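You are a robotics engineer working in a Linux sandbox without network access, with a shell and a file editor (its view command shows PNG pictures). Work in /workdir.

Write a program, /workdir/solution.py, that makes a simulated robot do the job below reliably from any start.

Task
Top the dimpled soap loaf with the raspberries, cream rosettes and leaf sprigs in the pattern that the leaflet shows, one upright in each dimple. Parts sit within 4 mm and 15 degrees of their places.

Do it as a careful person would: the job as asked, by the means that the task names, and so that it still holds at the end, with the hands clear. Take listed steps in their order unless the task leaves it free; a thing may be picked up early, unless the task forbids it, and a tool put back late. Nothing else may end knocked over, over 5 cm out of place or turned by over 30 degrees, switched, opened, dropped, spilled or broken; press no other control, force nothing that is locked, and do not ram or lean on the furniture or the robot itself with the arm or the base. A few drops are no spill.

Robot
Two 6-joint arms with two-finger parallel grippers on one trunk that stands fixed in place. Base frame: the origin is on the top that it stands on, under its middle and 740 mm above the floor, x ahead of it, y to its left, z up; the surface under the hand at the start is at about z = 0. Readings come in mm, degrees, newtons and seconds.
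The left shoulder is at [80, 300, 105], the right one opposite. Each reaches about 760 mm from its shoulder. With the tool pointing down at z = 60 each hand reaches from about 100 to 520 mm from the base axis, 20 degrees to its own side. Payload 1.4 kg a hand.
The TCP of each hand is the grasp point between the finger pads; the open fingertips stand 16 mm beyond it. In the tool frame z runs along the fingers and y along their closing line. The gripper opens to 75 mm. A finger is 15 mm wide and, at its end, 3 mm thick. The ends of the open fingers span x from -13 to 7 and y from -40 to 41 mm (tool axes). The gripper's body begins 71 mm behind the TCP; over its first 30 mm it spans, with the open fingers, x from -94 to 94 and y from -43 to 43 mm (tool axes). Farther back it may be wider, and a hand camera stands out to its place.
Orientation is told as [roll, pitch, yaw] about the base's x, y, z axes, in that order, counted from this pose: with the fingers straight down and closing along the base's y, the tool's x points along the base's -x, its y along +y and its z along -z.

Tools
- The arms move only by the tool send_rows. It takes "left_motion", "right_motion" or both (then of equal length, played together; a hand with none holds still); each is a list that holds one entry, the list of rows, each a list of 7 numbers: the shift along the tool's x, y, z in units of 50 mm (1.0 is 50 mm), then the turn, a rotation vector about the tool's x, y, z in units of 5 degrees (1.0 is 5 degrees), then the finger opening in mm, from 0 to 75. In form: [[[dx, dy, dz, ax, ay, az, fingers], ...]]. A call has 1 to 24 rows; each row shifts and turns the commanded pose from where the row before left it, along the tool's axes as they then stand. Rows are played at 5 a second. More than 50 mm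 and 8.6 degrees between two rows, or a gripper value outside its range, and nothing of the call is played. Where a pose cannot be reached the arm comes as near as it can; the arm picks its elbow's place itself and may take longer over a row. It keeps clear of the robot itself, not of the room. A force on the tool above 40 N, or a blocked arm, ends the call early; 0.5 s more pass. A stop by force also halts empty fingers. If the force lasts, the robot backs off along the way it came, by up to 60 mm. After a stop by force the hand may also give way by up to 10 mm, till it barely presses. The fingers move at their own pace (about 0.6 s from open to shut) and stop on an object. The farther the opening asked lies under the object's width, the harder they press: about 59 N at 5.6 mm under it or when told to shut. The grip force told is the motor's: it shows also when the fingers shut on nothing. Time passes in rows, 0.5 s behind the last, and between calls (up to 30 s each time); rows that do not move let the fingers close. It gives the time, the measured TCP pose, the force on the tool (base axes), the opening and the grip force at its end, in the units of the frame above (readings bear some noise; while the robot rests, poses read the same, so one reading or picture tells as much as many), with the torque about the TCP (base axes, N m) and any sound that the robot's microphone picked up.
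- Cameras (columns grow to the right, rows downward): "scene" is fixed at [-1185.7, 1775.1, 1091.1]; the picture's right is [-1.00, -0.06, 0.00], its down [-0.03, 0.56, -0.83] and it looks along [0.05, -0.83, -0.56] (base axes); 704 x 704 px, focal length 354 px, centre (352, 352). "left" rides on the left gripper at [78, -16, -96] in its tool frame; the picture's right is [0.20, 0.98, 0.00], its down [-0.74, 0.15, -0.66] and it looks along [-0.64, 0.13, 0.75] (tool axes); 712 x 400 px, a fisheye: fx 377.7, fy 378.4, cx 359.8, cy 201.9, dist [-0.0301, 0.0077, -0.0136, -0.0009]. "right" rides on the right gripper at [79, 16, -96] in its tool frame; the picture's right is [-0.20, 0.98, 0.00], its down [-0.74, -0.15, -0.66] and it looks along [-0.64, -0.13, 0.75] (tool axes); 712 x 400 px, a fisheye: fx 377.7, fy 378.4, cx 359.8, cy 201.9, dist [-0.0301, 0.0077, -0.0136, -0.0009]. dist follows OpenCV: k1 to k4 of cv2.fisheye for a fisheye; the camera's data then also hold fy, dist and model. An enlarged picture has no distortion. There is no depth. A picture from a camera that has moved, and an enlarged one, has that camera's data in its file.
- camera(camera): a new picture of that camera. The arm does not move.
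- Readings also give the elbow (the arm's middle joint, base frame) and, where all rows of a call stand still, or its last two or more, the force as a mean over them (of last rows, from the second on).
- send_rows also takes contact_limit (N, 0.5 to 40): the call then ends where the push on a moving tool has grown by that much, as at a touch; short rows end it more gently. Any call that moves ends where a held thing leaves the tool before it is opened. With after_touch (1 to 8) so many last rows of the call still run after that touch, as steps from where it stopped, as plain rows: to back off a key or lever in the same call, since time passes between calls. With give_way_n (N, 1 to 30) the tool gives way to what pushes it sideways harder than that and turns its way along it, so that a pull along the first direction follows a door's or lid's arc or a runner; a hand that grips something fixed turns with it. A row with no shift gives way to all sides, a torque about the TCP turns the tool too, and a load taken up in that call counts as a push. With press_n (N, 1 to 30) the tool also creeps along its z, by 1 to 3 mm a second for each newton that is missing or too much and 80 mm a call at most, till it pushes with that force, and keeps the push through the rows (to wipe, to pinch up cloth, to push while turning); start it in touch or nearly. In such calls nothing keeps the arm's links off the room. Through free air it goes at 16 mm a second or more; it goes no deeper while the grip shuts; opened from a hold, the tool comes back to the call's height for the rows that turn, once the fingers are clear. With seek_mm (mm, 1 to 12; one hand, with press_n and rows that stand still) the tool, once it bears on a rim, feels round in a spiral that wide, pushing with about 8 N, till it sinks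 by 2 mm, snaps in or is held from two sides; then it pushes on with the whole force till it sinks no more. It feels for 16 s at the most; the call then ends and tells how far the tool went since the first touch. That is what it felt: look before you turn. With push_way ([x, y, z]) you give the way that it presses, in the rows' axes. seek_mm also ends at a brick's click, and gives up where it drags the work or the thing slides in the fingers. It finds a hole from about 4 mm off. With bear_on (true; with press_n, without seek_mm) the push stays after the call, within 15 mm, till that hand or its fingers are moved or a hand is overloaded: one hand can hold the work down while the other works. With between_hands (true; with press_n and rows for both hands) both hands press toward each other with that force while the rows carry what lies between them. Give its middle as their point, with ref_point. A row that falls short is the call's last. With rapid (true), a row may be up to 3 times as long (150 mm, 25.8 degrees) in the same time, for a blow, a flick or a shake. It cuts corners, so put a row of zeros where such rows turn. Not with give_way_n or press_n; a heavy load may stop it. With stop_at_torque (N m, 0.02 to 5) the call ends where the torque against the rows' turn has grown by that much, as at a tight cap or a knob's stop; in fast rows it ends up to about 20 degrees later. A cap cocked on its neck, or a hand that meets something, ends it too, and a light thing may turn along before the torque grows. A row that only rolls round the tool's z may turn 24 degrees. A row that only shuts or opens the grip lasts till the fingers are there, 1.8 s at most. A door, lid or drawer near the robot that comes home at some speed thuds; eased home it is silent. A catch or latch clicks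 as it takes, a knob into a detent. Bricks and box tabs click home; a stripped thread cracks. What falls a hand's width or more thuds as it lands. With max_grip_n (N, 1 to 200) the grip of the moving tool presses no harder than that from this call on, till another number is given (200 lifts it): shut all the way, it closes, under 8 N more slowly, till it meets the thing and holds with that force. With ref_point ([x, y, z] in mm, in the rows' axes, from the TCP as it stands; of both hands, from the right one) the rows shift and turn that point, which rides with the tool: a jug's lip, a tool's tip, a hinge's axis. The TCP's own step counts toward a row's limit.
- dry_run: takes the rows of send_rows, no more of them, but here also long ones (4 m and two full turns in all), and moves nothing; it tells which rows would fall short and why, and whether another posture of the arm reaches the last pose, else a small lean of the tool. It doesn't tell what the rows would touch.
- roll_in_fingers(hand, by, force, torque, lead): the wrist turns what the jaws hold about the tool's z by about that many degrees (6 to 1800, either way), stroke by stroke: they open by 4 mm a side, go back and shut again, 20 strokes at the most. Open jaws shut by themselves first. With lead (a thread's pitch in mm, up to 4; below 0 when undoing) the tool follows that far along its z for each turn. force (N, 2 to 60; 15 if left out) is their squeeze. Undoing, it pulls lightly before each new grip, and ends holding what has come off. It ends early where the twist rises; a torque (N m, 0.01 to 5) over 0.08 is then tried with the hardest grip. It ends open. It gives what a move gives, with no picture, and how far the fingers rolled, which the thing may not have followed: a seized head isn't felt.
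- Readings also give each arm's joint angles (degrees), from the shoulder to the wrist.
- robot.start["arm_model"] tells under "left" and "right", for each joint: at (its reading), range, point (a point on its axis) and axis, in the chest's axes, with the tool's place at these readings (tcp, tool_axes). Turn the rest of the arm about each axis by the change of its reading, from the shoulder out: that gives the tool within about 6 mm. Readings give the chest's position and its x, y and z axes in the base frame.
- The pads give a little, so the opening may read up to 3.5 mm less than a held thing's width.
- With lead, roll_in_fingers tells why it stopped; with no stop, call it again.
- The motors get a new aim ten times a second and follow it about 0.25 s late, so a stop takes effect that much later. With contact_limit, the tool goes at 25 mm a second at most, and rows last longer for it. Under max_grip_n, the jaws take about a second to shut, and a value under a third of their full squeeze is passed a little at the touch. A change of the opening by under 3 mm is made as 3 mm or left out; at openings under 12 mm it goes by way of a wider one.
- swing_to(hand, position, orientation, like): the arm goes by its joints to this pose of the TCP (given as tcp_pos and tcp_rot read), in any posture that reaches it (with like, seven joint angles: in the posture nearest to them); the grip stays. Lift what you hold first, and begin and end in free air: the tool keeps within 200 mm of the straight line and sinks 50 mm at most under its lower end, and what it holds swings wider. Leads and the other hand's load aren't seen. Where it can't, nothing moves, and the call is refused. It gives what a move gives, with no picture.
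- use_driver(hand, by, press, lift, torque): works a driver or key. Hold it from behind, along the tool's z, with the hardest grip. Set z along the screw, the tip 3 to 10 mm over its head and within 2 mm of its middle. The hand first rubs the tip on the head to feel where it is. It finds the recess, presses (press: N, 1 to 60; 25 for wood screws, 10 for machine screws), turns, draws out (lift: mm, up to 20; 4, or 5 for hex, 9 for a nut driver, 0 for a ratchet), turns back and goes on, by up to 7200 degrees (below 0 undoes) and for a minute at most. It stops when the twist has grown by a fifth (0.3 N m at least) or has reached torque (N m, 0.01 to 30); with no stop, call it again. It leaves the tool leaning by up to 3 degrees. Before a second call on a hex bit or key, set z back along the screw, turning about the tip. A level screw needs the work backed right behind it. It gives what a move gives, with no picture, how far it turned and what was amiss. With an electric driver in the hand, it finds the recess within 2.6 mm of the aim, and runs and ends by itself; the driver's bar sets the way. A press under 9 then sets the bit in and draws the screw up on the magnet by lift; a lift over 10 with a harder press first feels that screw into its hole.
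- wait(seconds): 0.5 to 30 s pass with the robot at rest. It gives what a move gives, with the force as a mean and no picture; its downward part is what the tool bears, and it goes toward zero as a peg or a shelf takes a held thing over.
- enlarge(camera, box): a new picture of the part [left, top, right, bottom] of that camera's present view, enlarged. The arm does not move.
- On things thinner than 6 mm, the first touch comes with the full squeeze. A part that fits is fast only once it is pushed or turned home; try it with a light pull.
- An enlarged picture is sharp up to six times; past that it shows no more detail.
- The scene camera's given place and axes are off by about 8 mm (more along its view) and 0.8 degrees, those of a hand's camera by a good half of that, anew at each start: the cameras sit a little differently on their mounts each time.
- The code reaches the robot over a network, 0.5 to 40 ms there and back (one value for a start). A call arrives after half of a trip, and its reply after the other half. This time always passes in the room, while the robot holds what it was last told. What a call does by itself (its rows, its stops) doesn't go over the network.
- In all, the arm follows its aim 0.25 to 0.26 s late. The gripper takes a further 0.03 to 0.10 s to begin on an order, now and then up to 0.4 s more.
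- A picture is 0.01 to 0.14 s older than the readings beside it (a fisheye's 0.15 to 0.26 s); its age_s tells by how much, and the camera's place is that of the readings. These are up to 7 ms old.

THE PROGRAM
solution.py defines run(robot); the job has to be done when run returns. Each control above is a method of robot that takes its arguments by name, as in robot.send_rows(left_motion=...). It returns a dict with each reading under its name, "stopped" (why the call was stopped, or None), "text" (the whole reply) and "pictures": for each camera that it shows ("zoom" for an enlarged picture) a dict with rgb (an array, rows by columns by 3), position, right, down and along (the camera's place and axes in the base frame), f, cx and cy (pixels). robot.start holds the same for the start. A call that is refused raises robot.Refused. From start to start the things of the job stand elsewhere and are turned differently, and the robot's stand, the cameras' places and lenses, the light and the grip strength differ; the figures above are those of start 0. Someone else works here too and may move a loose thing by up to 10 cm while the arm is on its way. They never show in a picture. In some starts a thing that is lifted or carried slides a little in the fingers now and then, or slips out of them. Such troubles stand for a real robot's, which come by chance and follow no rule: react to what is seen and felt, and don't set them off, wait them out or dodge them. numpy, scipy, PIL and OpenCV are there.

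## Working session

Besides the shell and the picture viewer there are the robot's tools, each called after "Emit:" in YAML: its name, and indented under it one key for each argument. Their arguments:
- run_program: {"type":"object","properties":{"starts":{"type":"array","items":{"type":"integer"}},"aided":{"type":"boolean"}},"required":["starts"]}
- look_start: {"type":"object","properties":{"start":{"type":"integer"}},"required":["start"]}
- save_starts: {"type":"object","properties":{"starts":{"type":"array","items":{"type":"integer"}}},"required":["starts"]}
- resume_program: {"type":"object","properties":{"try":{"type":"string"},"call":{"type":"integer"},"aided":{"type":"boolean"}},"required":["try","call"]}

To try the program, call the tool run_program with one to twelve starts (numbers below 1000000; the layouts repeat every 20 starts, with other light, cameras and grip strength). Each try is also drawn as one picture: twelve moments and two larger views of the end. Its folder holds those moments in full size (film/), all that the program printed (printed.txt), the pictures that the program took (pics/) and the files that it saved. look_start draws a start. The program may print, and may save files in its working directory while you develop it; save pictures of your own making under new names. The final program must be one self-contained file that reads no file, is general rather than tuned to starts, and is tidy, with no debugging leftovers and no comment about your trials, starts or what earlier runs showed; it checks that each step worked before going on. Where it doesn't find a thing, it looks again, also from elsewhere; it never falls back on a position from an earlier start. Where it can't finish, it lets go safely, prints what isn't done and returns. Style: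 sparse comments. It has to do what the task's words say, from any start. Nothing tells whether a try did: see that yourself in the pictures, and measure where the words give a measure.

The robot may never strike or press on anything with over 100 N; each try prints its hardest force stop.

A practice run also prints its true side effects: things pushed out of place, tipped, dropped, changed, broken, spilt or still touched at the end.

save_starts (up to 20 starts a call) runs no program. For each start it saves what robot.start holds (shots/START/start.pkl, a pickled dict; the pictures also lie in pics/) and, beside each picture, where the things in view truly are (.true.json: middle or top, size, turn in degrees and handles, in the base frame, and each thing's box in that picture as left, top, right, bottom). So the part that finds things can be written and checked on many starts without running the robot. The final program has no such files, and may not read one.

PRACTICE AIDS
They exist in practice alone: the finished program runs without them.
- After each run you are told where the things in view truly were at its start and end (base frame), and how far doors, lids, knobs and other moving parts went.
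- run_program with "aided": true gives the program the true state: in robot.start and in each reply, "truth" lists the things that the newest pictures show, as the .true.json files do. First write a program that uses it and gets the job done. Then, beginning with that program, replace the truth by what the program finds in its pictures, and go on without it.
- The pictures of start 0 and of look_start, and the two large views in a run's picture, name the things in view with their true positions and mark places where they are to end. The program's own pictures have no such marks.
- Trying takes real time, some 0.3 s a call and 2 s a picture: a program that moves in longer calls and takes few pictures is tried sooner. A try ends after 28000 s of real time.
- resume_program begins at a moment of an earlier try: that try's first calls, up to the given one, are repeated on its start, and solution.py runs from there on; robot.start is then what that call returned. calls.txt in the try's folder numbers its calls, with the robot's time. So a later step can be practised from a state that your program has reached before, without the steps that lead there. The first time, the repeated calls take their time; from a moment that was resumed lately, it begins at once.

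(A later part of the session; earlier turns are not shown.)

```bash
cd /workdir/dev; cat p6_hand.py
```

```text
# ---------------------------------------------------------------- moving a hand

FRICTION = np.array([0.15, 0.25, 0.25, 0.2, 0.22, 0.15]) * DEG
GRIP_N = 4


class Mishap(Exception):
    """A step did not go as planned; the job looks again and goes on."""


def eased(length):
    """Fractions of a way that is so many full rows long, with a soft start and a softer end."""
    n = 2
    while True:
        k = np.arange(n)
        speed = np.minimum(np.minimum((k + 1) / 2.5, ((n - k) / 4) ** 1.7), 1)
        if speed.sum() >= length:
            return np.cumsum(speed) / speed.sum()
        n += 1


class Hand:
    def __init__(self, robot, side, pair):
        self.robot, self.side, self.pair = robot, side, pair
        self.sign = 1 if side == "left" else -1
        self.chain = Chain(robot.start, side)
        self.errors, self.tip, self.sightings = USUAL_ERRORS, np.eye(4), 0
        self.play, self.bias = np.zeros(6), np.zeros(6)
        self.read(robot.start)
        self.command, self.opening = self.q, min(self.width, 75)
        self.camera = Camera(robot.start["pictures"][side], self.chain.fk(self.q))
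        self.ready, self.held = False, None

    def read(self, reply):
        R = Rotation.from_euler("xyz", reply[self.side + "_tcp_rot"], degrees=True).as_matrix()
        self.q = self.chain.ik(pose(R, reply[self.side + "_tcp_pos"]) @ DOWN @ TIP)
        self.width = reply[self.side + "_grip_width"]

    def offset(self, q, play=0):
        """True joint angles less their readings."""
        return self.errors[0] + self.errors[1] * self.chain.gravity(q) + self.errors[2] * play

    @property
    def angles(self):
        return self.q + self.offset(self.q, self.play)

    @property
    def pose(self):
        return self.chain.fk(self.angles) @ self.tip

    def angles_for(self, T):
        return self.chain.ik(T @ inv(self.tip))

    def slack(self, angles):
        return self.chain.slack(angles - self.offset(self.q))

    def send(self, path, **options):
        """Plays commanded joint angles, a row for each."""
        poses = self.chain.fk(np.r_[[self.command], path]) @ inv(TIP)
        steps = untwist(inv(poses[:-1]) @ poses[1:]) / np.repeat([50, 5 * DEG], 3)
        rows = np.c_[steps, np.full(len(steps), self.opening)].tolist()
        for i in range(0, len(rows), 24):
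            before = self.q
            try:
                reply = self.robot.send_rows(**{self.side + "_motion": [rows[i:i + 24]]}, **options)
            except self.robot.Refused as refusal:
                raise Mishap(f"a move of the {self.side} hand was refused: {refusal}")
            for hand in self.pair:
                hand.read(reply)
            self.play = np.clip(self.play + (self.q - before) / (0.15 * DEG), -1, 1)
            self.command = path[min(i + 24, len(rows)) - 1]
            if reply["stopped"]:
                for hand in self.pair:
                    hand.command = hand.q
                raise Mishap(f"the {self.side} hand was stopped: {reply['stopped']}")

    def move(self, *goals, pace=40, learn=0.3):
        """Goes to true joint angles by the joints, or to a true pose in a straight line.

        The command leads each joint by its friction and by what it has lately fallen short.
        """
        path, command, angles, play, sure = [], self.command, self.angles, self.play, np.zeros(6)
        for goal in goals:
            there = self.angles_for(goal) if goal.ndim == 2 else goal
            if self.slack(there) < -4:
                raise Mishap(f"a pose is out of the {self.side} arm's reach")
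            step, angles = there - angles, there
            way = np.sign(step) * (np.abs(step) > 0.06 * DEG)
            play = np.where(way, way, play)
            sure = np.where(np.abs(step) > 0.6 * DEG, way, sure)
            target = there - self.offset(there - self.offset(there), play)
            start, command = command, target + FRICTION * way - self.bias
            fine = np.linspace(start, command, 41)
            if goal.ndim == 2:
                poses = self.chain.fk(fine)
                poses[:, :3, 3] = np.linspace(poses[0, :3, 3], poses[-1, :3, 3], 41)
                fine = self.chain.ik(poses)
            poses = self.chain.fk(fine) @ inv(TIP)
            steps = untwist(inv(poses[:-1]) @ poses[1:])
            size = np.maximum.reduce([norm(steps[:, :3]), norm(steps[:, 3:]) * 310, np.abs(np.diff(fine, axis=0)).max(1) * 280])
            run = np.r_[0, np.cumsum(size + 1e-9)]
            path += list(np.transpose([np.interp(eased(run[-1] / pace) * run[-1], run, column) for column in fine.T]))
        self.send(np.array(path))
        self.play = np.where(sure, sure, self.play)
        lack = target - self.q
        if norm(self.chain.fk(target)[:3, 3] - self.chain.fk(self.q)[:3, 3]) > 14 or np.abs(lack).max() > 4 * DEG:
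            raise Mishap(f"the {self.side} arm fell short")
        self.bias -= learn * np.clip(lack, -0.5 * DEG, 0.5 * DEG)

    def reach(self, T, across, height=1.5, tries=4):
        """Goes straight to a pose, and again till it is within these distances of it."""
        for _ in range(tries):
            self.move(T, pace=15, learn=0.4)
            miss = (self.pose - T)[:3, 3]
            if norm(miss[:2]) < across and abs(miss[2]) < height:
                return

    def grip(self, opening):
        self.opening = float(opening)
        self.send(np.tile(self.command, (5, 1)), max_grip_n=GRIP_N)

    def look(self):
        rgb = self.robot.camera(camera=self.side)["pictures"][self.side]["rgb"]
        return Picture(self.camera, rgb, self.width, self.pose)

    def balls(self, angles):
        """Spheres round the hand and the arm: centres and radii. The hand's come first."""
        F = self.chain.frames(angles)
        hand = np.array([(x, y, -99, 28) for x in (-74, -42, -10) for y in (-24, 24)]
                        + [(86, -16 * self.sign, -119, 26), (40, -8 * self.sign, -130, 16), (-44, 0, -135, 42)])
        P, T = F[..., :3, 3], F[..., 6, :, :] @ self.tip
        centres = [hand[:, :3] @ np.swapaxes(T[..., :3, :3], -1, -2) + T[..., None, :3, 3],
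                   P[..., 4:5, :] + 45 * F[..., 3:4, :3, 0], P[..., 4:5, :]]
        centres += [P[..., j:j + 1, :] + np.linspace(0, 0.8, 5)[:, None] * (P[..., j - 1:j, :] - P[..., j:j + 1, :]) for j in (3, 2)]
        return np.concatenate(centres + [P[..., 1:2, :]], -2), np.r_[hand[:, 3], 46, 42, [44] * 10, 55]


# ---------------------------------------------------------------- what stands on the table

class Part:
    def __init__(self, kind, T):
        self.kind, self.T = kind, T

    @property
    def middle(self):
        return apply(self.T, 10 * UP)

    @property
    def on_loaf(self):
        return self.T[2, 3] > 60

    def body(self):
        return apply(self.T, (SHAPES[self.kind] - 9 * UP) * 1.12 + 9 * UP)


def box_gap(X, half, top):
    out = np.concatenate([np.abs(X[..., :2]) - half, X[..., 2:] - top], -1)
    return norm(np.maximum(out, 0)) + np.minimum(out.max(-1), 0)


class Scene:
    def __init__(self, hands):
        self.hands = hands
        self.loaf, self.card = Loaf(), Landmark()
        self.trays = [Tray((85, 85), (0.01, 0.03)), Tray((85, 105), (-0.16, -0.08))]
        self.pattern, self.topped, self.loose = None, set(), []

    def seat(self, dimple):
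        return self.loaf.T @ shift(*DIMPLES[dimple] - DIMPLE_DEPTH * UP)

    def parts(self):
        return self.loose + [Part(self.pattern[i], self.seat(i)) for i in self.topped]

    def floor(self, X):
        return TRAY_Z if any(tray.under(X) for tray in self.trays) else 0.0

    def fixed_gap(self, X, sink=0):
        """Distance from the robot's feet and mast, the mould, the leaflet and the wall behind it.

        The table and the soap count as lower by sink.
        """
        gaps = [X[..., 2] - TRAY_Z + sink, norm(X[..., :2]) - 50]
        gaps += [box_gap(X - hand.chain.base, half, top) for hand in self.hands for half, top in (((42, 105), 25), ((45, 45), 80))]
        if self.loaf.lost:
            gaps.append(X[..., 2] - 110)
        else:
            L = apply(inv(self.loaf.T), X)
            cavity = (INNER - np.abs(L[..., :2])).min(-1)
            gaps += [box_gap(L, OUTER, SOAP_Z - sink), np.maximum(box_gap(L, OUTER, RIM_Z), cavity)]
            gaps.append(np.maximum(norm(np.abs(L[..., :2]) - STARS[3, :2]) - 10, L[..., 2] - 88))
        if self.card.lost:
            gaps += [365 - X[..., 0], np.maximum(535 - np.abs(X[..., :2]) @ (0.72, 0.69), 250 - X[..., 2])]
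        else:
            C = apply(inv(self.card.T), X)
            face = C[..., 2] * np.cos(CARD_SLOPE) - C[..., 1] * np.sin(CARD_SLOPE)
            gaps.append(np.maximum(box_gap(C - (0, 95, 0), (215, 100), 265), face) - 10)
            gaps += [200 - C[..., 1], np.maximum(130 - C[..., 1], 285 - C[..., 2])]
        return np.minimum.reduce(gaps)

    def part_gap(self, X, skip=None):
        gap = np.full(X.shape[:-1], 99.0)
        low, high = X.reshape(-1, 3).min(0) - 40, X.reshape(-1, 3).max(0) + 40
        for part in self.parts():
            if np.all((low < part.middle) & (part.middle < high)) and (skip is None or norm(part.middle - skip) > 12):
                d = X - part.middle
                size = 10.5 if part.T[2, 2] > 0.9 else 14
                gap = np.minimum(gap, np.maximum(norm(d[..., :2]) - size, d[..., 2] + 10 - HEIGHTS[part.kind]))
        return gap

    def gap(self, hand, angles, opening=None, skip=None, fine=False):
        """The least room round the arm in each posture."""
        centres, radii = hand.balls(angles)
        heights = -np.r_[np.arange(0, 33, 4), 45, 68, 91] if fine else FINGER[:, 0]
        points = finger_corners(hand.opening if opening is None else opening, heights).reshape(-1, 3)
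        if hand.held is not None and not fine:
            points = np.r_[points, apply(hand.held.T, SHAPES[hand.held.kind][::5])]
        T = hand.chain.fk(angles) @ hand.tip
        X = np.concatenate([points @ np.swapaxes(T[..., :3, :3], -1, -2) + T[..., None, :3, 3], centres[..., :-4, :]], -2)
        r = np.r_[np.zeros(len(points)), radii[:-4]]
        gaps = [(np.minimum(self.fixed_gap(X, 8 * fine), self.part_gap(X, skip)) - r).min(-1)]
        other, = (h for h in self.hands if h is not hand)
        mine = np.concatenate([centres, T[..., None, :3, 3] - 30 * T[..., None, :3, 2]], -2), np.r_[radii, 45]
        theirs = np.r_[other.balls(other.angles)[0], apply(other.pose, [-30 * UP])], mine[1]
        own = (centres[..., :9, :], radii[:9]), (centres[..., -5:, :], radii[-5:] - 10)
        for (A, a), (B, b) in [own] if fine else [own, (mine, theirs)]:
            gaps.append((norm(A[..., None, :] - B[..., None, :, :]) - a[:, None] - b).min((-1, -2)))
        return np.minimum.reduce(gaps)

    def robot_bodies(self, hand):
        """Convex bodies round the robot and round what the hand holds, but not round that hand."""
        out = [grid((-45, 45), (-45, 45), (0, 60))] + [h.chain.base + grid((-42, 42), (-105, 105), (0, 25)) for h in self.hands]
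        cube = grid((-0.8, 0.8), (-0.8, 0.8), (-0.8, 0.8))
        for h in self.hands:
            centres, radii = h.balls(h.angles)
            out += [c + r * cube for c, r in list(zip(centres, radii))[-6 if h is hand else 0:]]
        if hand.held is not None:
            out.append(Part(hand.held.kind, hand.pose @ hand.held.T).body())
        return out

    def tall_bodies(self):
        """Convex bodies round the leaflet, the loaf and the parts on it."""
        out = [] if self.card.lost else [apply(self.card.T, CARD)]
        return out if self.loaf.lost else out + [self.loaf.body()] + [part.body() for part in self.parts() if part.on_loaf]
```

```bash
cd /workdir/dev; cat p7_job.py
```

```text
# ---------------------------------------------------------------- getting about

CARRY_Z = 120
OPEN, WIDE = 29, 75


class Mover:
    def __init__(self, robot):
        self.hands = []
        self.hands += [Hand(robot, side, self.hands) for side in ("left", "right")]
        self.scene = Scene(self.hands)
        random = np.random.default_rng(0).uniform((-90, -35, 30, -20, -65, -112), (90, 50, 130, 98, 65, 112), (12000, 6)) * DEG
        self.postures = {}
        for hand in self.hands:
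            T = hand.chain.fk(random)
            useful = (T[:, 2, 3] > 130) & (T[:, 0, 3] > 100) & (np.abs(T[:, 1, 3]) < 470) & (T[:, 2, 2] < -0.3)
            self.postures[hand] = random[useful & (hand.chain.slack(random) > 7)]

    def margin(self, hand):
        return 6 if hand.sightings > 4 else 20

    def above(self, hand, T):
        """The pose straight above, as near carrying height as the arm gets."""
        poses = np.array([raised(T, dz) for dz in np.arange(max(CARRY_Z - T[2, 3], 0), -0.1, -6)])
        return poses[np.argmax(hand.slack(hand.angles_for(poses)) > 1)]

    def rise(self, hand):
        """The way up to carrying height, as a list that is empty if the hand is there."""
        T = self.above(hand, hand.pose)
        return [T] if T[2, 3] > hand.pose[2, 3] + 4 and hand.slack(hand.angles_for(T)) > 0 else []

    def route(self, hand, goal, detours=1500):
        """Clear waypoints from where the hand is to these joint angles, or None."""
        def clear(a, b):
            gaps = self.scene.gap(hand, np.linspace(a, b, 24))
            return gaps.min() >= min(self.margin(hand), gaps[0] - 1, gaps[-1] - 1)

        rise = self.rise(hand)
        start = hand.angles_for(rise[0]) if rise else hand.angles
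        if clear(start, goal):
            return rise + [goal]
        arches = (start + goal) / 2 + np.outer([4, 8, 14, 22], (0, -DEG, 0, 0, 0, 0))
        vias = self.postures[hand]
        vias = np.r_[arches, vias[np.argsort(norm(vias - start) + norm(vias - goal))[:detours]]]
        for via in vias[(self.scene.gap(hand, vias) > self.margin(hand)) & (hand.slack(vias) > 2)]:
            if clear(start, via) and clear(via, goal):
                return rise + [via, goal]
        return None

    def travel(self, hand, goal):
        way = self.route(hand, hand.angles_for(goal))
        if way is None:
            raise Mishap(f"the {hand.side} hand finds no clear way")
        hand.move(*way)

    def home(self, hand):
        return grasp_pose(hand.chain.base + (150, 100 * hand.sign, 145), 25 * DEG * hand.sign, 14 * DEG)

    def park(self, hand):
        if np.abs(hand.angles - hand.angles_for(self.home(hand))).max() > 8 * DEG:
            self.travel(hand, self.home(hand))

    def employ(self, hand):
        for other in self.hands:
            if other is not hand:
                self.park(other)


# ---------------------------------------------------------------- looking

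class Watcher(Mover):
    def __init__(self, robot):
        super().__init__(robot)
        self.calibration = Calibration(self.hands)
        self.visits = {hand: np.zeros(len(self.postures[hand])) for hand in self.hands}
        self.glimpse = None

    def draw_back(self, hand):
        p = hand.pose[:3, 3]
        hand.move(grasp_pose((min(p[0] - 60, 290), p[1], max(p[2], 135)), 0, 12 * DEG), hand.angles_for(self.home(hand)))

    def get_ready(self, hand):
        """Measures where the camera sits behind its fingers, and its colour cast."""
        for attempt in range(4):
            hand.move(hand.angles_for(grasp_pose(hand.chain.base + (190, 0, 145), (25 * attempt - 30) * DEG * hand.sign, 12 * DEG)))
            pictures = []
            for opening in (18, 45, WIDE):
                hand.grip(opening)
                pictures.append(hand.look())
            fit = fit_fingers(pictures)
            if fit.share() > 0.65:
                hand.camera.mount = inv(fit.T) @ hand.camera.mount
                hand.camera.cast += white_balance(pictures[-1])
                hand.ready = True
                return self.park(hand)
        raise Mishap(f"the {hand.side} camera doesn't make out its fingers")

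    def quality(self, camera, free, eyes, spots, face=UP, distance=320):
        """How well each spot is seen from each of these camera poses, from 0 to 1."""
        V = spots - eyes[:, None, :3, 3]
        seen = np.minimum(sample(free, camera.project(V @ eyes[:, :3, :3])) / 25, 1)
        steep = np.clip((-unit(V) @ face - 0.45) / 0.4, 0, 1)
        near = np.clip(2 - norm(V) / distance, 0, 1)
        if not self.scene.loaf.lost and spots[0, 2] < 40:
            for z in (45, RIM_Z):
                crossing = spots + V * ((z - spots[:, 2]) / np.minimum(V[..., 2], -1))[..., None]
                seen *= box_gap(apply(inv(self.scene.loaf.T), crossing), OUTER, 100) > 10
        return seen * steep * near

    def sight(self, hand, picture, landmark):
        """Whether the picture shows the landmark where it was or where it has been moved to."""
        scene, before, add = self.scene, landmark.T, partial(self.calibration.add, hand, picture, landmark)
        robot, tall = scene.robot_bodies(hand), scene.tall_bodies()
        screens = robot if landmark is scene.loaf else robot + tall
        riders = [p for p in scene.parts() if landmark.under(p.middle) and p.on_loaf == (landmark is scene.loaf)]

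        def fit_at(guess, known):
            bodies = [apply(guess @ inv(before), part.body()) for part in riders]
            return landmark.fit(picture, picture.free(screens + bodies), guess, known)

        def fits():
            if not landmark.lost and hand.sightings > 3:
                spots = apply(before, grid(*np.outer(landmark.half, np.linspace(-1, 1, 7)), [landmark.top]))
                free = picture.free(screens)
                if np.mean(sample(free, picture.project(spots)) > 3) > 0.15 and norm(spots - picture.eye[:3, 3]).min() < 400:
                    yield fit_at(before, True), False
                if np.mean(self.quality(hand.camera, free, picture.eye[None], spots) > 0.1) < 0.2:
                    return
            for guess in landmark.guesses(picture, picture.free(screens + tall[:not scene.card.lost])):
                fit = fit_at(landmark.nearest_turn(guess), False)
                if before is not None:
                    yield fit, False
                yield fit, True

        if not any(fit is not None and add(fit.T, fit.information, new) for fit, new in fits()):
            return False
        for part in riders:
            part.T = landmark.T @ inv(before) @ part.T
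        return True

    def look(self, hand, at=None):
        """A picture that knows which landmarks it shows; the nearest of them sets the hand's pose.

        When looking at a point on a landmark, only that one counts.
        """
        picture, scene = hand.look(), self.scene
        landmarks = [scene.loaf] + scene.trays * (hand.sightings > 3)
        landmarks = [m for m in landmarks if at is not None and m.under(at)] or landmarks
        landmarks.sort(key=lambda m: -np.inf if m.lost else -box_gap(apply(inv(m.T), picture.hand[:3, 3]), m.half, m.top))
        picture.shows = [landmark for landmark in landmarks if self.sight(hand, picture, landmark)]
        if scene.card.lost and hand.sightings > 2:
            stand, scene.pattern, glimpse = read_leaflet(picture)
            self.glimpse = self.glimpse if glimpse is None else glimpse
            if stand is not None:
                self.calibration.add(hand, picture, scene.card, stand, np.zeros((6, 6)), True)
        return picture

    def survey(self, spots, wanted, distance=320, face=UP, hands=None, variety=0.5):
        """Takes the picture that shows most of the wanted spots, and lowers the wish for those."""
        choices = []
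        for hand in hands or [h for h in self.hands if h.held is None]:
            free = cv2.distanceTransform(1 - hand.camera.blind(WIDE), cv2.DIST_L2, 3)
            eyes = hand.chain.fk(self.postures[hand]) @ hand.camera.mount
            merit = self.quality(hand.camera, free, eyes, spots, face, distance) @ wanted
            merit *= variety ** self.visits[hand] * (1 - 0.04 * norm(self.postures[hand] - hand.angles))
            choices += [(merit[i], hand, i) for i in np.argsort(-merit)[:600]]
        for _, hand, i in sorted(choices, key=lambda choice: -choice[0]):
            goal = self.postures[hand][i]
            if self.scene.gap(hand, goal, WIDE) > self.margin(hand) + 5 and hand.slack(goal) > 3:
                self.employ(hand)
                hand.opening = hand.opening if self.rise(hand) else WIDE
                way = self.route(hand, goal, 25)
                if way:
                    break
        else:
            raise Mishap("there is no place to look from")
        self.visits[hand] += np.exp(-norm(self.postures[hand] - goal) ** 2 / 0.6)
        hand.move(*way)
        if hand.opening != WIDE:
            hand.grip(WIDE)
        picture = self.look(hand)
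        wanted *= 1 - 0.85 * self.quality(hand.camera, picture.free(), picture.eye[None], spots, face, distance)[0]
        return hand, picture

    def table_spots(self, z):
        """Places all over the table, with a weight that is highest ahead of the robot."""
        spots = grid(np.arange(60, 661, 50), np.arange(-525, 526, 50), [z])
        return spots, np.exp(-((spots[:, 0] - 270) / 280) ** 2 - (spots[:, 1] / 600) ** 2)

    def find_loaf(self):
        spots, wanted = self.table_spots(SOAP_Z)
        wanted *= np.exp(-(spots[:, 1] / 250) ** 2)
        for _ in range(12):
            if not self.scene.loaf.lost:
                return
            self.survey(spots, wanted, 380)
        raise Mishap("the loaf is not to be seen")

    def calibrate(self, hand):
        """Looks at the loaf from all sorts of postures."""
        for k in range(16):
            if hand.sightings >= 8:
                return
            spots = apply(self.scene.loaf.T, grid((-160, -80, 0, 80, 160), (-45, 45), [SOAP_Z]))
            self.survey(spots, np.ones(len(spots)), (300, 190)[k % 2], hands=[hand], variety=0.25)
        raise Mishap(f"the {hand.side} camera doesn't make out the loaf")

    def find_leaflet(self):
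        spots = grid((450, 550), np.arange(-400, 401, 50), (100, 200))
        wanted = np.ones(len(spots))
        for k in range(14):
            if not self.scene.card.lost:
                return
            if self.glimpse is None or k % 3 == 2:
                self.survey(spots, wanted, 450, unit(np.array([-2, 0, 1])))
            else:
                ahead = unit(self.glimpse * (1, 1, 0))
                across = np.outer(np.arange(-200, 201, 50), np.cross(UP, ahead))
                field = np.concatenate([self.glimpse + across + k * (0.5 * ahead + UP) for k in (-55, 0, 55)])
                self.survey(field, np.ones(len(field)), 400, unit(UP - 2 * ahead))
        raise Mishap("the leaflet can't be read")

    def locate(self, picture, part, screens=(), spread=STANDING):
        """The part's pose near where it is thought to be, or None."""
        eye = picture.eye[:3, 3]
        nearer = [p.body() for p in self.scene.parts() if 15 < norm(p.middle - part.middle) < 70 and norm(p.middle - eye) < norm(part.middle - eye)]
        fit = fit_part([(picture, picture.free([*screens, *nearer]))], part.kind, part.T, spread)
        return fit.T if fit is not None and fit.share(least=35 if screens else 15) > 0.55 else None

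    def note_parts(self, hand, picture):
        """Brings the list of parts on the trays and the table up to date."""
        scene = self.scene
        screens = scene.tall_bodies() + scene.robot_bodies(hand)
        free = picture.free(screens)
        for part in [p for p in scene.loose if not p.on_loaf]:
            seen = self.quality(hand.camera, free, picture.eye[None], part.middle[None])[0, 0] > 0.6
            if seen and not could_be(part.kind, core_tone(picture, free, part.T)):
                scene.loose.remove(part)
        for kind, T in spot_parts(picture, free, TRAY_Z):
            T = self.locate(picture, Part(kind, raised(T, scene.floor(T[:3, 3]) - TRAY_Z)), screens)
            if T is not None and scene.fixed_gap(T[:3, 3] + 20 * UP) > 5:
                same = [p for p in scene.loose if norm(p.T[:3, 3] - T[:3, 3]) < 17]
                if same:
                    same[0].kind, same[0].T = kind, T
                else:
                    scene.loose.append(Part(kind, T))

    def missing(self):
        """The kinds of which fewer parts are known than the pattern needs."""
        known = [part.kind for part in self.scene.parts()] + [hand.held.kind for hand in self.hands if hand.held]
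        return [kind for kind in range(3) if known.count(kind) < self.scene.pattern.count(kind)]

    def find_parts(self, looks, near=None):
        spots, wanted = self.table_spots(12)
        if near is not None:
            wanted = np.exp(-(norm((spots - near)[:, :2]) / 90) ** 2)
        for _ in range(looks):
            if self.missing():
                self.note_parts(*self.survey(spots, wanted))


# ---------------------------------------------------------------- the job

GRASP_Z = 4.3, 5.3, 6.3
TILTS = np.array([-20, -10, 0, 10, 20, 28]) * DEG
TURNS = np.arange(-110, 111, 10) * DEG
NO_WAY = -50


def grip_with(kind, tilt):
    """A part's pose in a hand that holds it at this tilt."""
    return inv(grasp_pose((GRASP_Z[kind] + 2.5 * abs(np.sin(tilt))) * UP, 0, tilt))


class Job(Watcher):
    def __init__(self, robot):
        super().__init__(robot)
        self.failed, self.dropped = [], None

    def site(self, goal):
        """A goal is a dimple's number or a pose on the table."""
        return self.scene.seat(goal) if isinstance(goal, int) else goal

    def hold(self, hand, T, grip):
        """The merit and the pose of the best way to have a part at T when it sits at grip in the hand."""
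        out = T[:2, 3] - hand.chain.base[:2]
        heading = np.arctan2(*(-inv(grip)[1::-1, 0]))
        G = shift(*T[:3, 3]) @ turn(2, np.arctan2(out[1], out[0]) + TURNS - heading) @ inv(grip)
        angles = hand.angles_for(np.array([raised(G, dz) for dz in (0, 12, 40, max(45, 90 - T[2, 3]))]))
        slack = hand.slack(angles[:3]).min(0)
        if not np.any(slack > 2):
            return 2 * NO_WAY, None
        G, angles, turns, slack = G[slack > 2], angles[:, slack > 2], TURNS[slack > 2], slack[slack > 2]
        low = hand.slack(angles[3]) < 1
        angles[3, low] = angles[2, low]
        middle = apply(T, 10 * UP)
        room = self.scene.gap(hand, angles, OPEN, middle, fine=True).min(0)
        eyes = (raised(G, 20) @ hand.camera.mount)[:, :3, 3]
        sight = T[:3, 3] + np.arange(15, 130, 8)[:, None, None] * unit(eyes - T[:3, 3])
        view = np.minimum(self.scene.part_gap(sight, middle), self.scene.fixed_gap(sight + 6 * UP)).min(0)
        merit = np.minimum(room, 4) - 1.2 * np.abs(turns) + 0.2 * np.minimum(view, 8) + 0.3 * np.minimum(slack, 8) - 2 * low
        for F in self.failed:
            merit -= 3 * ((norm((G - F)[:, :3, 3]) < 12) & (norm((G - F)[:, :3, 1]) < 0.5))
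        merit[room < 0] = 2 * NO_WAY
        return merit.max(), G[merit.argmax()]

    def plan(self, parts, goal):
        """The best way to take one of the parts to a goal with one hand: hand, part and grasp, or None."""
        ways = []
        for hand, tilt in product(self.hands, TILTS):
            grip = grip_with(parts[0].kind, tilt)
            merit = self.hold(hand, self.site(goal), grip)[0] - 0.1 * abs(tilt / DEG - 2)
            if merit > NO_WAY:
                ways.append((merit, hand, grip))
        best = NO_WAY, None
        for k, part in enumerate(parts):
            for merit, hand, grip in ways:
                if merit + 8 - k > best[0]:
                    taking, grasp = self.hold(hand, part.T, grip)
                    best = max(best, (merit + taking - k, (hand, part, grasp)), key=lambda way: way[0])
        return best[1]

    def vacant(self, but=None):
        scene = self.scene
        others = [p.middle for p in scene.parts() if p is not but]
        return [i for i in range(len(DIMPLES)) if all(norm(scene.seat(i)[:3, 3] + 10 * UP - p) > 23 for p in others)]

    def clearings(self, near):
        """Free places on the table, those near a point first."""
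        scene = self.scene
        spots = grid(np.arange(130, 451, 40), np.arange(-420, 421, 40), [25])
        free = (scene.fixed_gap(spots, 60) > 55) & (scene.part_gap(spots - 15 * UP) > 40)
        for tray in scene.trays:
            free &= tray.lost or box_gap(apply(inv(tray.T), spots), tray.half, 99) > 25
        return [shift(x, y, 0) for x, y, _ in sorted(spots[free], key=lambda spot: norm(spot - near))]

    def choose(self):
        """The next hand, part, grasp and goal; a dimple beyond a hand's reach is served by way of another place."""
        scene = self.scene
        for part in scene.loose:
            if part.on_loaf:
                goals = [i for i in self.vacant(part) if scene.pattern[i] == part.kind]
                for goal in sorted(goals, key=lambda i: norm(scene.seat(i)[:3, 3] - part.middle)) + self.clearings(part.middle)[:8]:
                    if way := self.plan([part], goal):
                        return *way, goal
        for kind in (RASPBERRY, ROSETTE, LEAF):
            parts = sorted((p for p in scene.loose if p.kind == kind), key=lambda p: min(norm(p.middle - h.chain.base) for h in self.hands))
            goals = [i for i in self.vacant() if scene.pattern[i] == kind]
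            for goal in sorted(goals, key=lambda i: -norm(scene.seat(i)[:3, 3] - parts[-1].middle)) if parts else ():
                if way := self.plan(parts, goal):
                    return *way, goal
                vias = sorted(self.vacant(), key=lambda i: abs(scene.seat(i)[1, 3]))[:3] + self.clearings((200, 0, 0))[:6]
                for via in vias:
                    if self.plan([Part(kind, self.site(via))], goal) and (way := self.plan(parts, via)):
                        return *way, via
        return None

    def pick(self, hand, part, grasp):
        scene, name, planned = self.scene, NAMES[part.kind], part.middle
        self.employ(hand)
        hand.opening = OPEN if not self.rise(hand) else hand.opening
        self.failed.append(grasp)
        self.travel(hand, self.above(hand, grasp))
        if hand.opening != OPEN:
            hand.grip(OPEN)
        for height, allowed in ((36, 8), (24, 4)):
            picture = self.look(hand, planned)
            self.note_parts(hand, picture)
            T = self.locate(picture, part)
            if T is not None:
                part.T = T
            if part not in scene.loose or norm(part.middle - planned) > 12 or (T is None and height < 36):
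                scene.loose = [p for p in scene.loose if p is not part or T is not None]
                raise Mishap(f"a {name} is not where it was")
            G = shift(*(part.middle - planned)) @ grasp
            if scene.gap(hand, hand.angles_for(np.array([G, raised(G, 20)])), OPEN, part.middle, fine=True).min() < -1.5:
                raise Mishap(f"there is no room round a {name}")
            hand.reach(raised(G, height), allowed / 3, 3, 3)
        for attempt in range(3):
            if attempt:
                hand.grip(OPEN)
            hand.reach(G, 1.3, 1.0, 3)
            hand.grip(0)
            if hand.pose[2, 3] < G[2, 3] + 2:
                break
        if not 12 < hand.width < 25:
            raise Mishap(f"the fingers missed a {name}")
        self.failed.pop()
        scene.loose.remove(part)
        hand.held = Part(part.kind, inv(hand.pose) @ part.T)
        hand.held.T[1, 3] = 0
        self.measure_grip(hand, part.T[2, 3])
        hand.move(raised(hand.pose, 28), pace=15)

    def measure_grip(self, hand, floor):
        """Sees where the part sits between the fingers while it still stands on its floor."""
        picture = self.look(hand, hand.pose[:3, 3])
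        T = hand.pose @ hand.held.T
        standing = shift(*T[:2, 3], floor) @ turn(2, stand_of(hand.pose)[2])
        T = self.locate(picture, Part(hand.held.kind, standing), spread=(1.0, 0.2, *STANDING[2:]))
        hand.held.T = inv(hand.pose) @ (standing if T is None else T)

    def check_grip(self, hand, picture):
        held = hand.held
        if hand.width < 10:
            raise Mishap(f"a {NAMES[held.kind]} slipped out")
        return fit_part([(picture, picture.free())], held.kind, picture.hand @ held.T, (1.5, 0.3, 1.5, *STANDING[3:]))

    def carry(self, hand, goal):
        """Brings the held part over its goal, or else over another free place. Returns that and the part's turn there."""
        scene = self.scene
        for _ in range(5):
            self.find_loaf()
            vacant = self.vacant()
            others = sorted(vacant, key=lambda i: scene.pattern[i] != hand.held.kind) + self.clearings(hand.pose[:3, 3])
            for goal in [goal] * (goal is not None) + others:
                merit, G = self.hold(hand, self.site(goal), hand.held.T)
                if merit > NO_WAY:
                    break
            else:
                raise Mishap(f"there is no place for a {NAMES[hand.held.kind]}")
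            stand, turned = scene.loaf.stand, inv(self.site(goal)) @ G @ hand.held.T
            self.employ(hand)
            self.travel(hand, self.above(hand, G))
            picture = self.look(hand, G[:3, 3])
            self.check_grip(hand, picture)
            scene.loaf.lost = isinstance(goal, int) and scene.loaf not in picture.shows
            if not scene.loaf.lost and scene.loaf.stand == stand:
                return goal, turned
        raise Mishap("the loaf can't be made out from above the dimple")

    def lower(self, hand, G):
        """Slides the held part into a dimple from behind its middle, so that it can't stay on the edge."""
        ahead = unit(-G[:3, 0] * (1, 1, 0))
        hand.reach(shift(*(DIMPLE_DEPTH + 1.5) * UP - 1.7 * ahead) @ G, 0.7, 1.3, 6)
        G = raised(G, max(0, SOAP_Z - apply(G, finger_corners(hand.width, [0]))[..., 2].min()))
        hand.move(shift(*-0.5 * UP - 1.7 * ahead) @ G, pace=8, learn=0)
        for extra in (0, 1):
            hand.move(shift(*(1.5 + extra) * ahead - (0.5 + extra / 2) * UP) @ G, pace=8, learn=0)
            miss = (hand.pose - G)[:3, 3]
            if miss @ ahead > 0.5 and miss[2] < 2:
                return

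    def place(self, hand, goal):
        scene, kind = self.scene, hand.held.kind
        goal, turned = self.carry(hand, goal)
        hand.reach(raised(self.site(goal) @ turned @ inv(hand.held.T), 11), 1.5, 2, 2)
        self.check_grip(hand, self.look(hand, self.site(goal)[:3, 3]))
        self.lower(hand, self.site(goal) @ turned @ inv(hand.held.T))
        hand.grip(hand.width + 7)
        hand.held = None
        part = Part(kind, self.site(goal))
        if isinstance(goal, int) and scene.pattern[goal] == kind:
            scene.topped.add(goal)
        else:
            scene.loose.append(part)
        hand.move(raised(hand.pose, 32), pace=15)
        picture = self.look(hand, part.middle)
        if not could_be(kind, core_tone(picture, picture.free(), self.site(goal))):
            print("the part isn't seen in its place")

    def inspect(self):
        spots = apply(self.scene.loaf.T, DIMPLES)
        wanted = np.ones(len(spots))
        for k in range(10):
            self.survey(spots, wanted, 170, variety=0.4)

    def recover(self):
        for hand in self.hands:
            if hand.width < 12 or (hand.held is None and hand.opening < OPEN):
                self.dropped = self.dropped if hand.held is None else hand.pose[:3, 3]
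                hand.held = None
                hand.grip(OPEN)

    def advance(self):
        """Does the next thing that is needed; False once there is none."""
        scene = self.scene
        self.recover()
        for hand in self.hands:
            if hand.held is not None:
                self.place(hand, None)
        for hand in self.hands:
            if not hand.ready:
                self.get_ready(hand)
        self.find_loaf()
        for hand in self.hands:
            self.calibrate(hand)
        self.find_leaflet()
        if len(scene.topped) == len(DIMPLES):
            return self.inspect()
        if self.dropped is not None:
            near, self.dropped = self.dropped, None
            self.find_parts(3, near)
        step = self.choose()
        if step is None:
            self.find_parts(8)
            step = self.choose()
        if step is None:
            raise Mishap("no part can be brought to its dimple")
        hand, part, grasp, goal = step
        self.pick(hand, part, grasp)
        self.place(hand, goal)
        return True

    def work(self):
        for hand in self.hands:
            self.draw_back(hand)
        mishaps = 0
        for _ in range(70):
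            try:
                if not self.advance():
                    break
                mishaps = 0
            except Mishap as mishap:
                print(mishap)
                mishaps += 1
                if mishaps > 3:
                    break
        for hand in self.hands:
            self.park(hand)


def run(robot):
    Job(robot).work()
```

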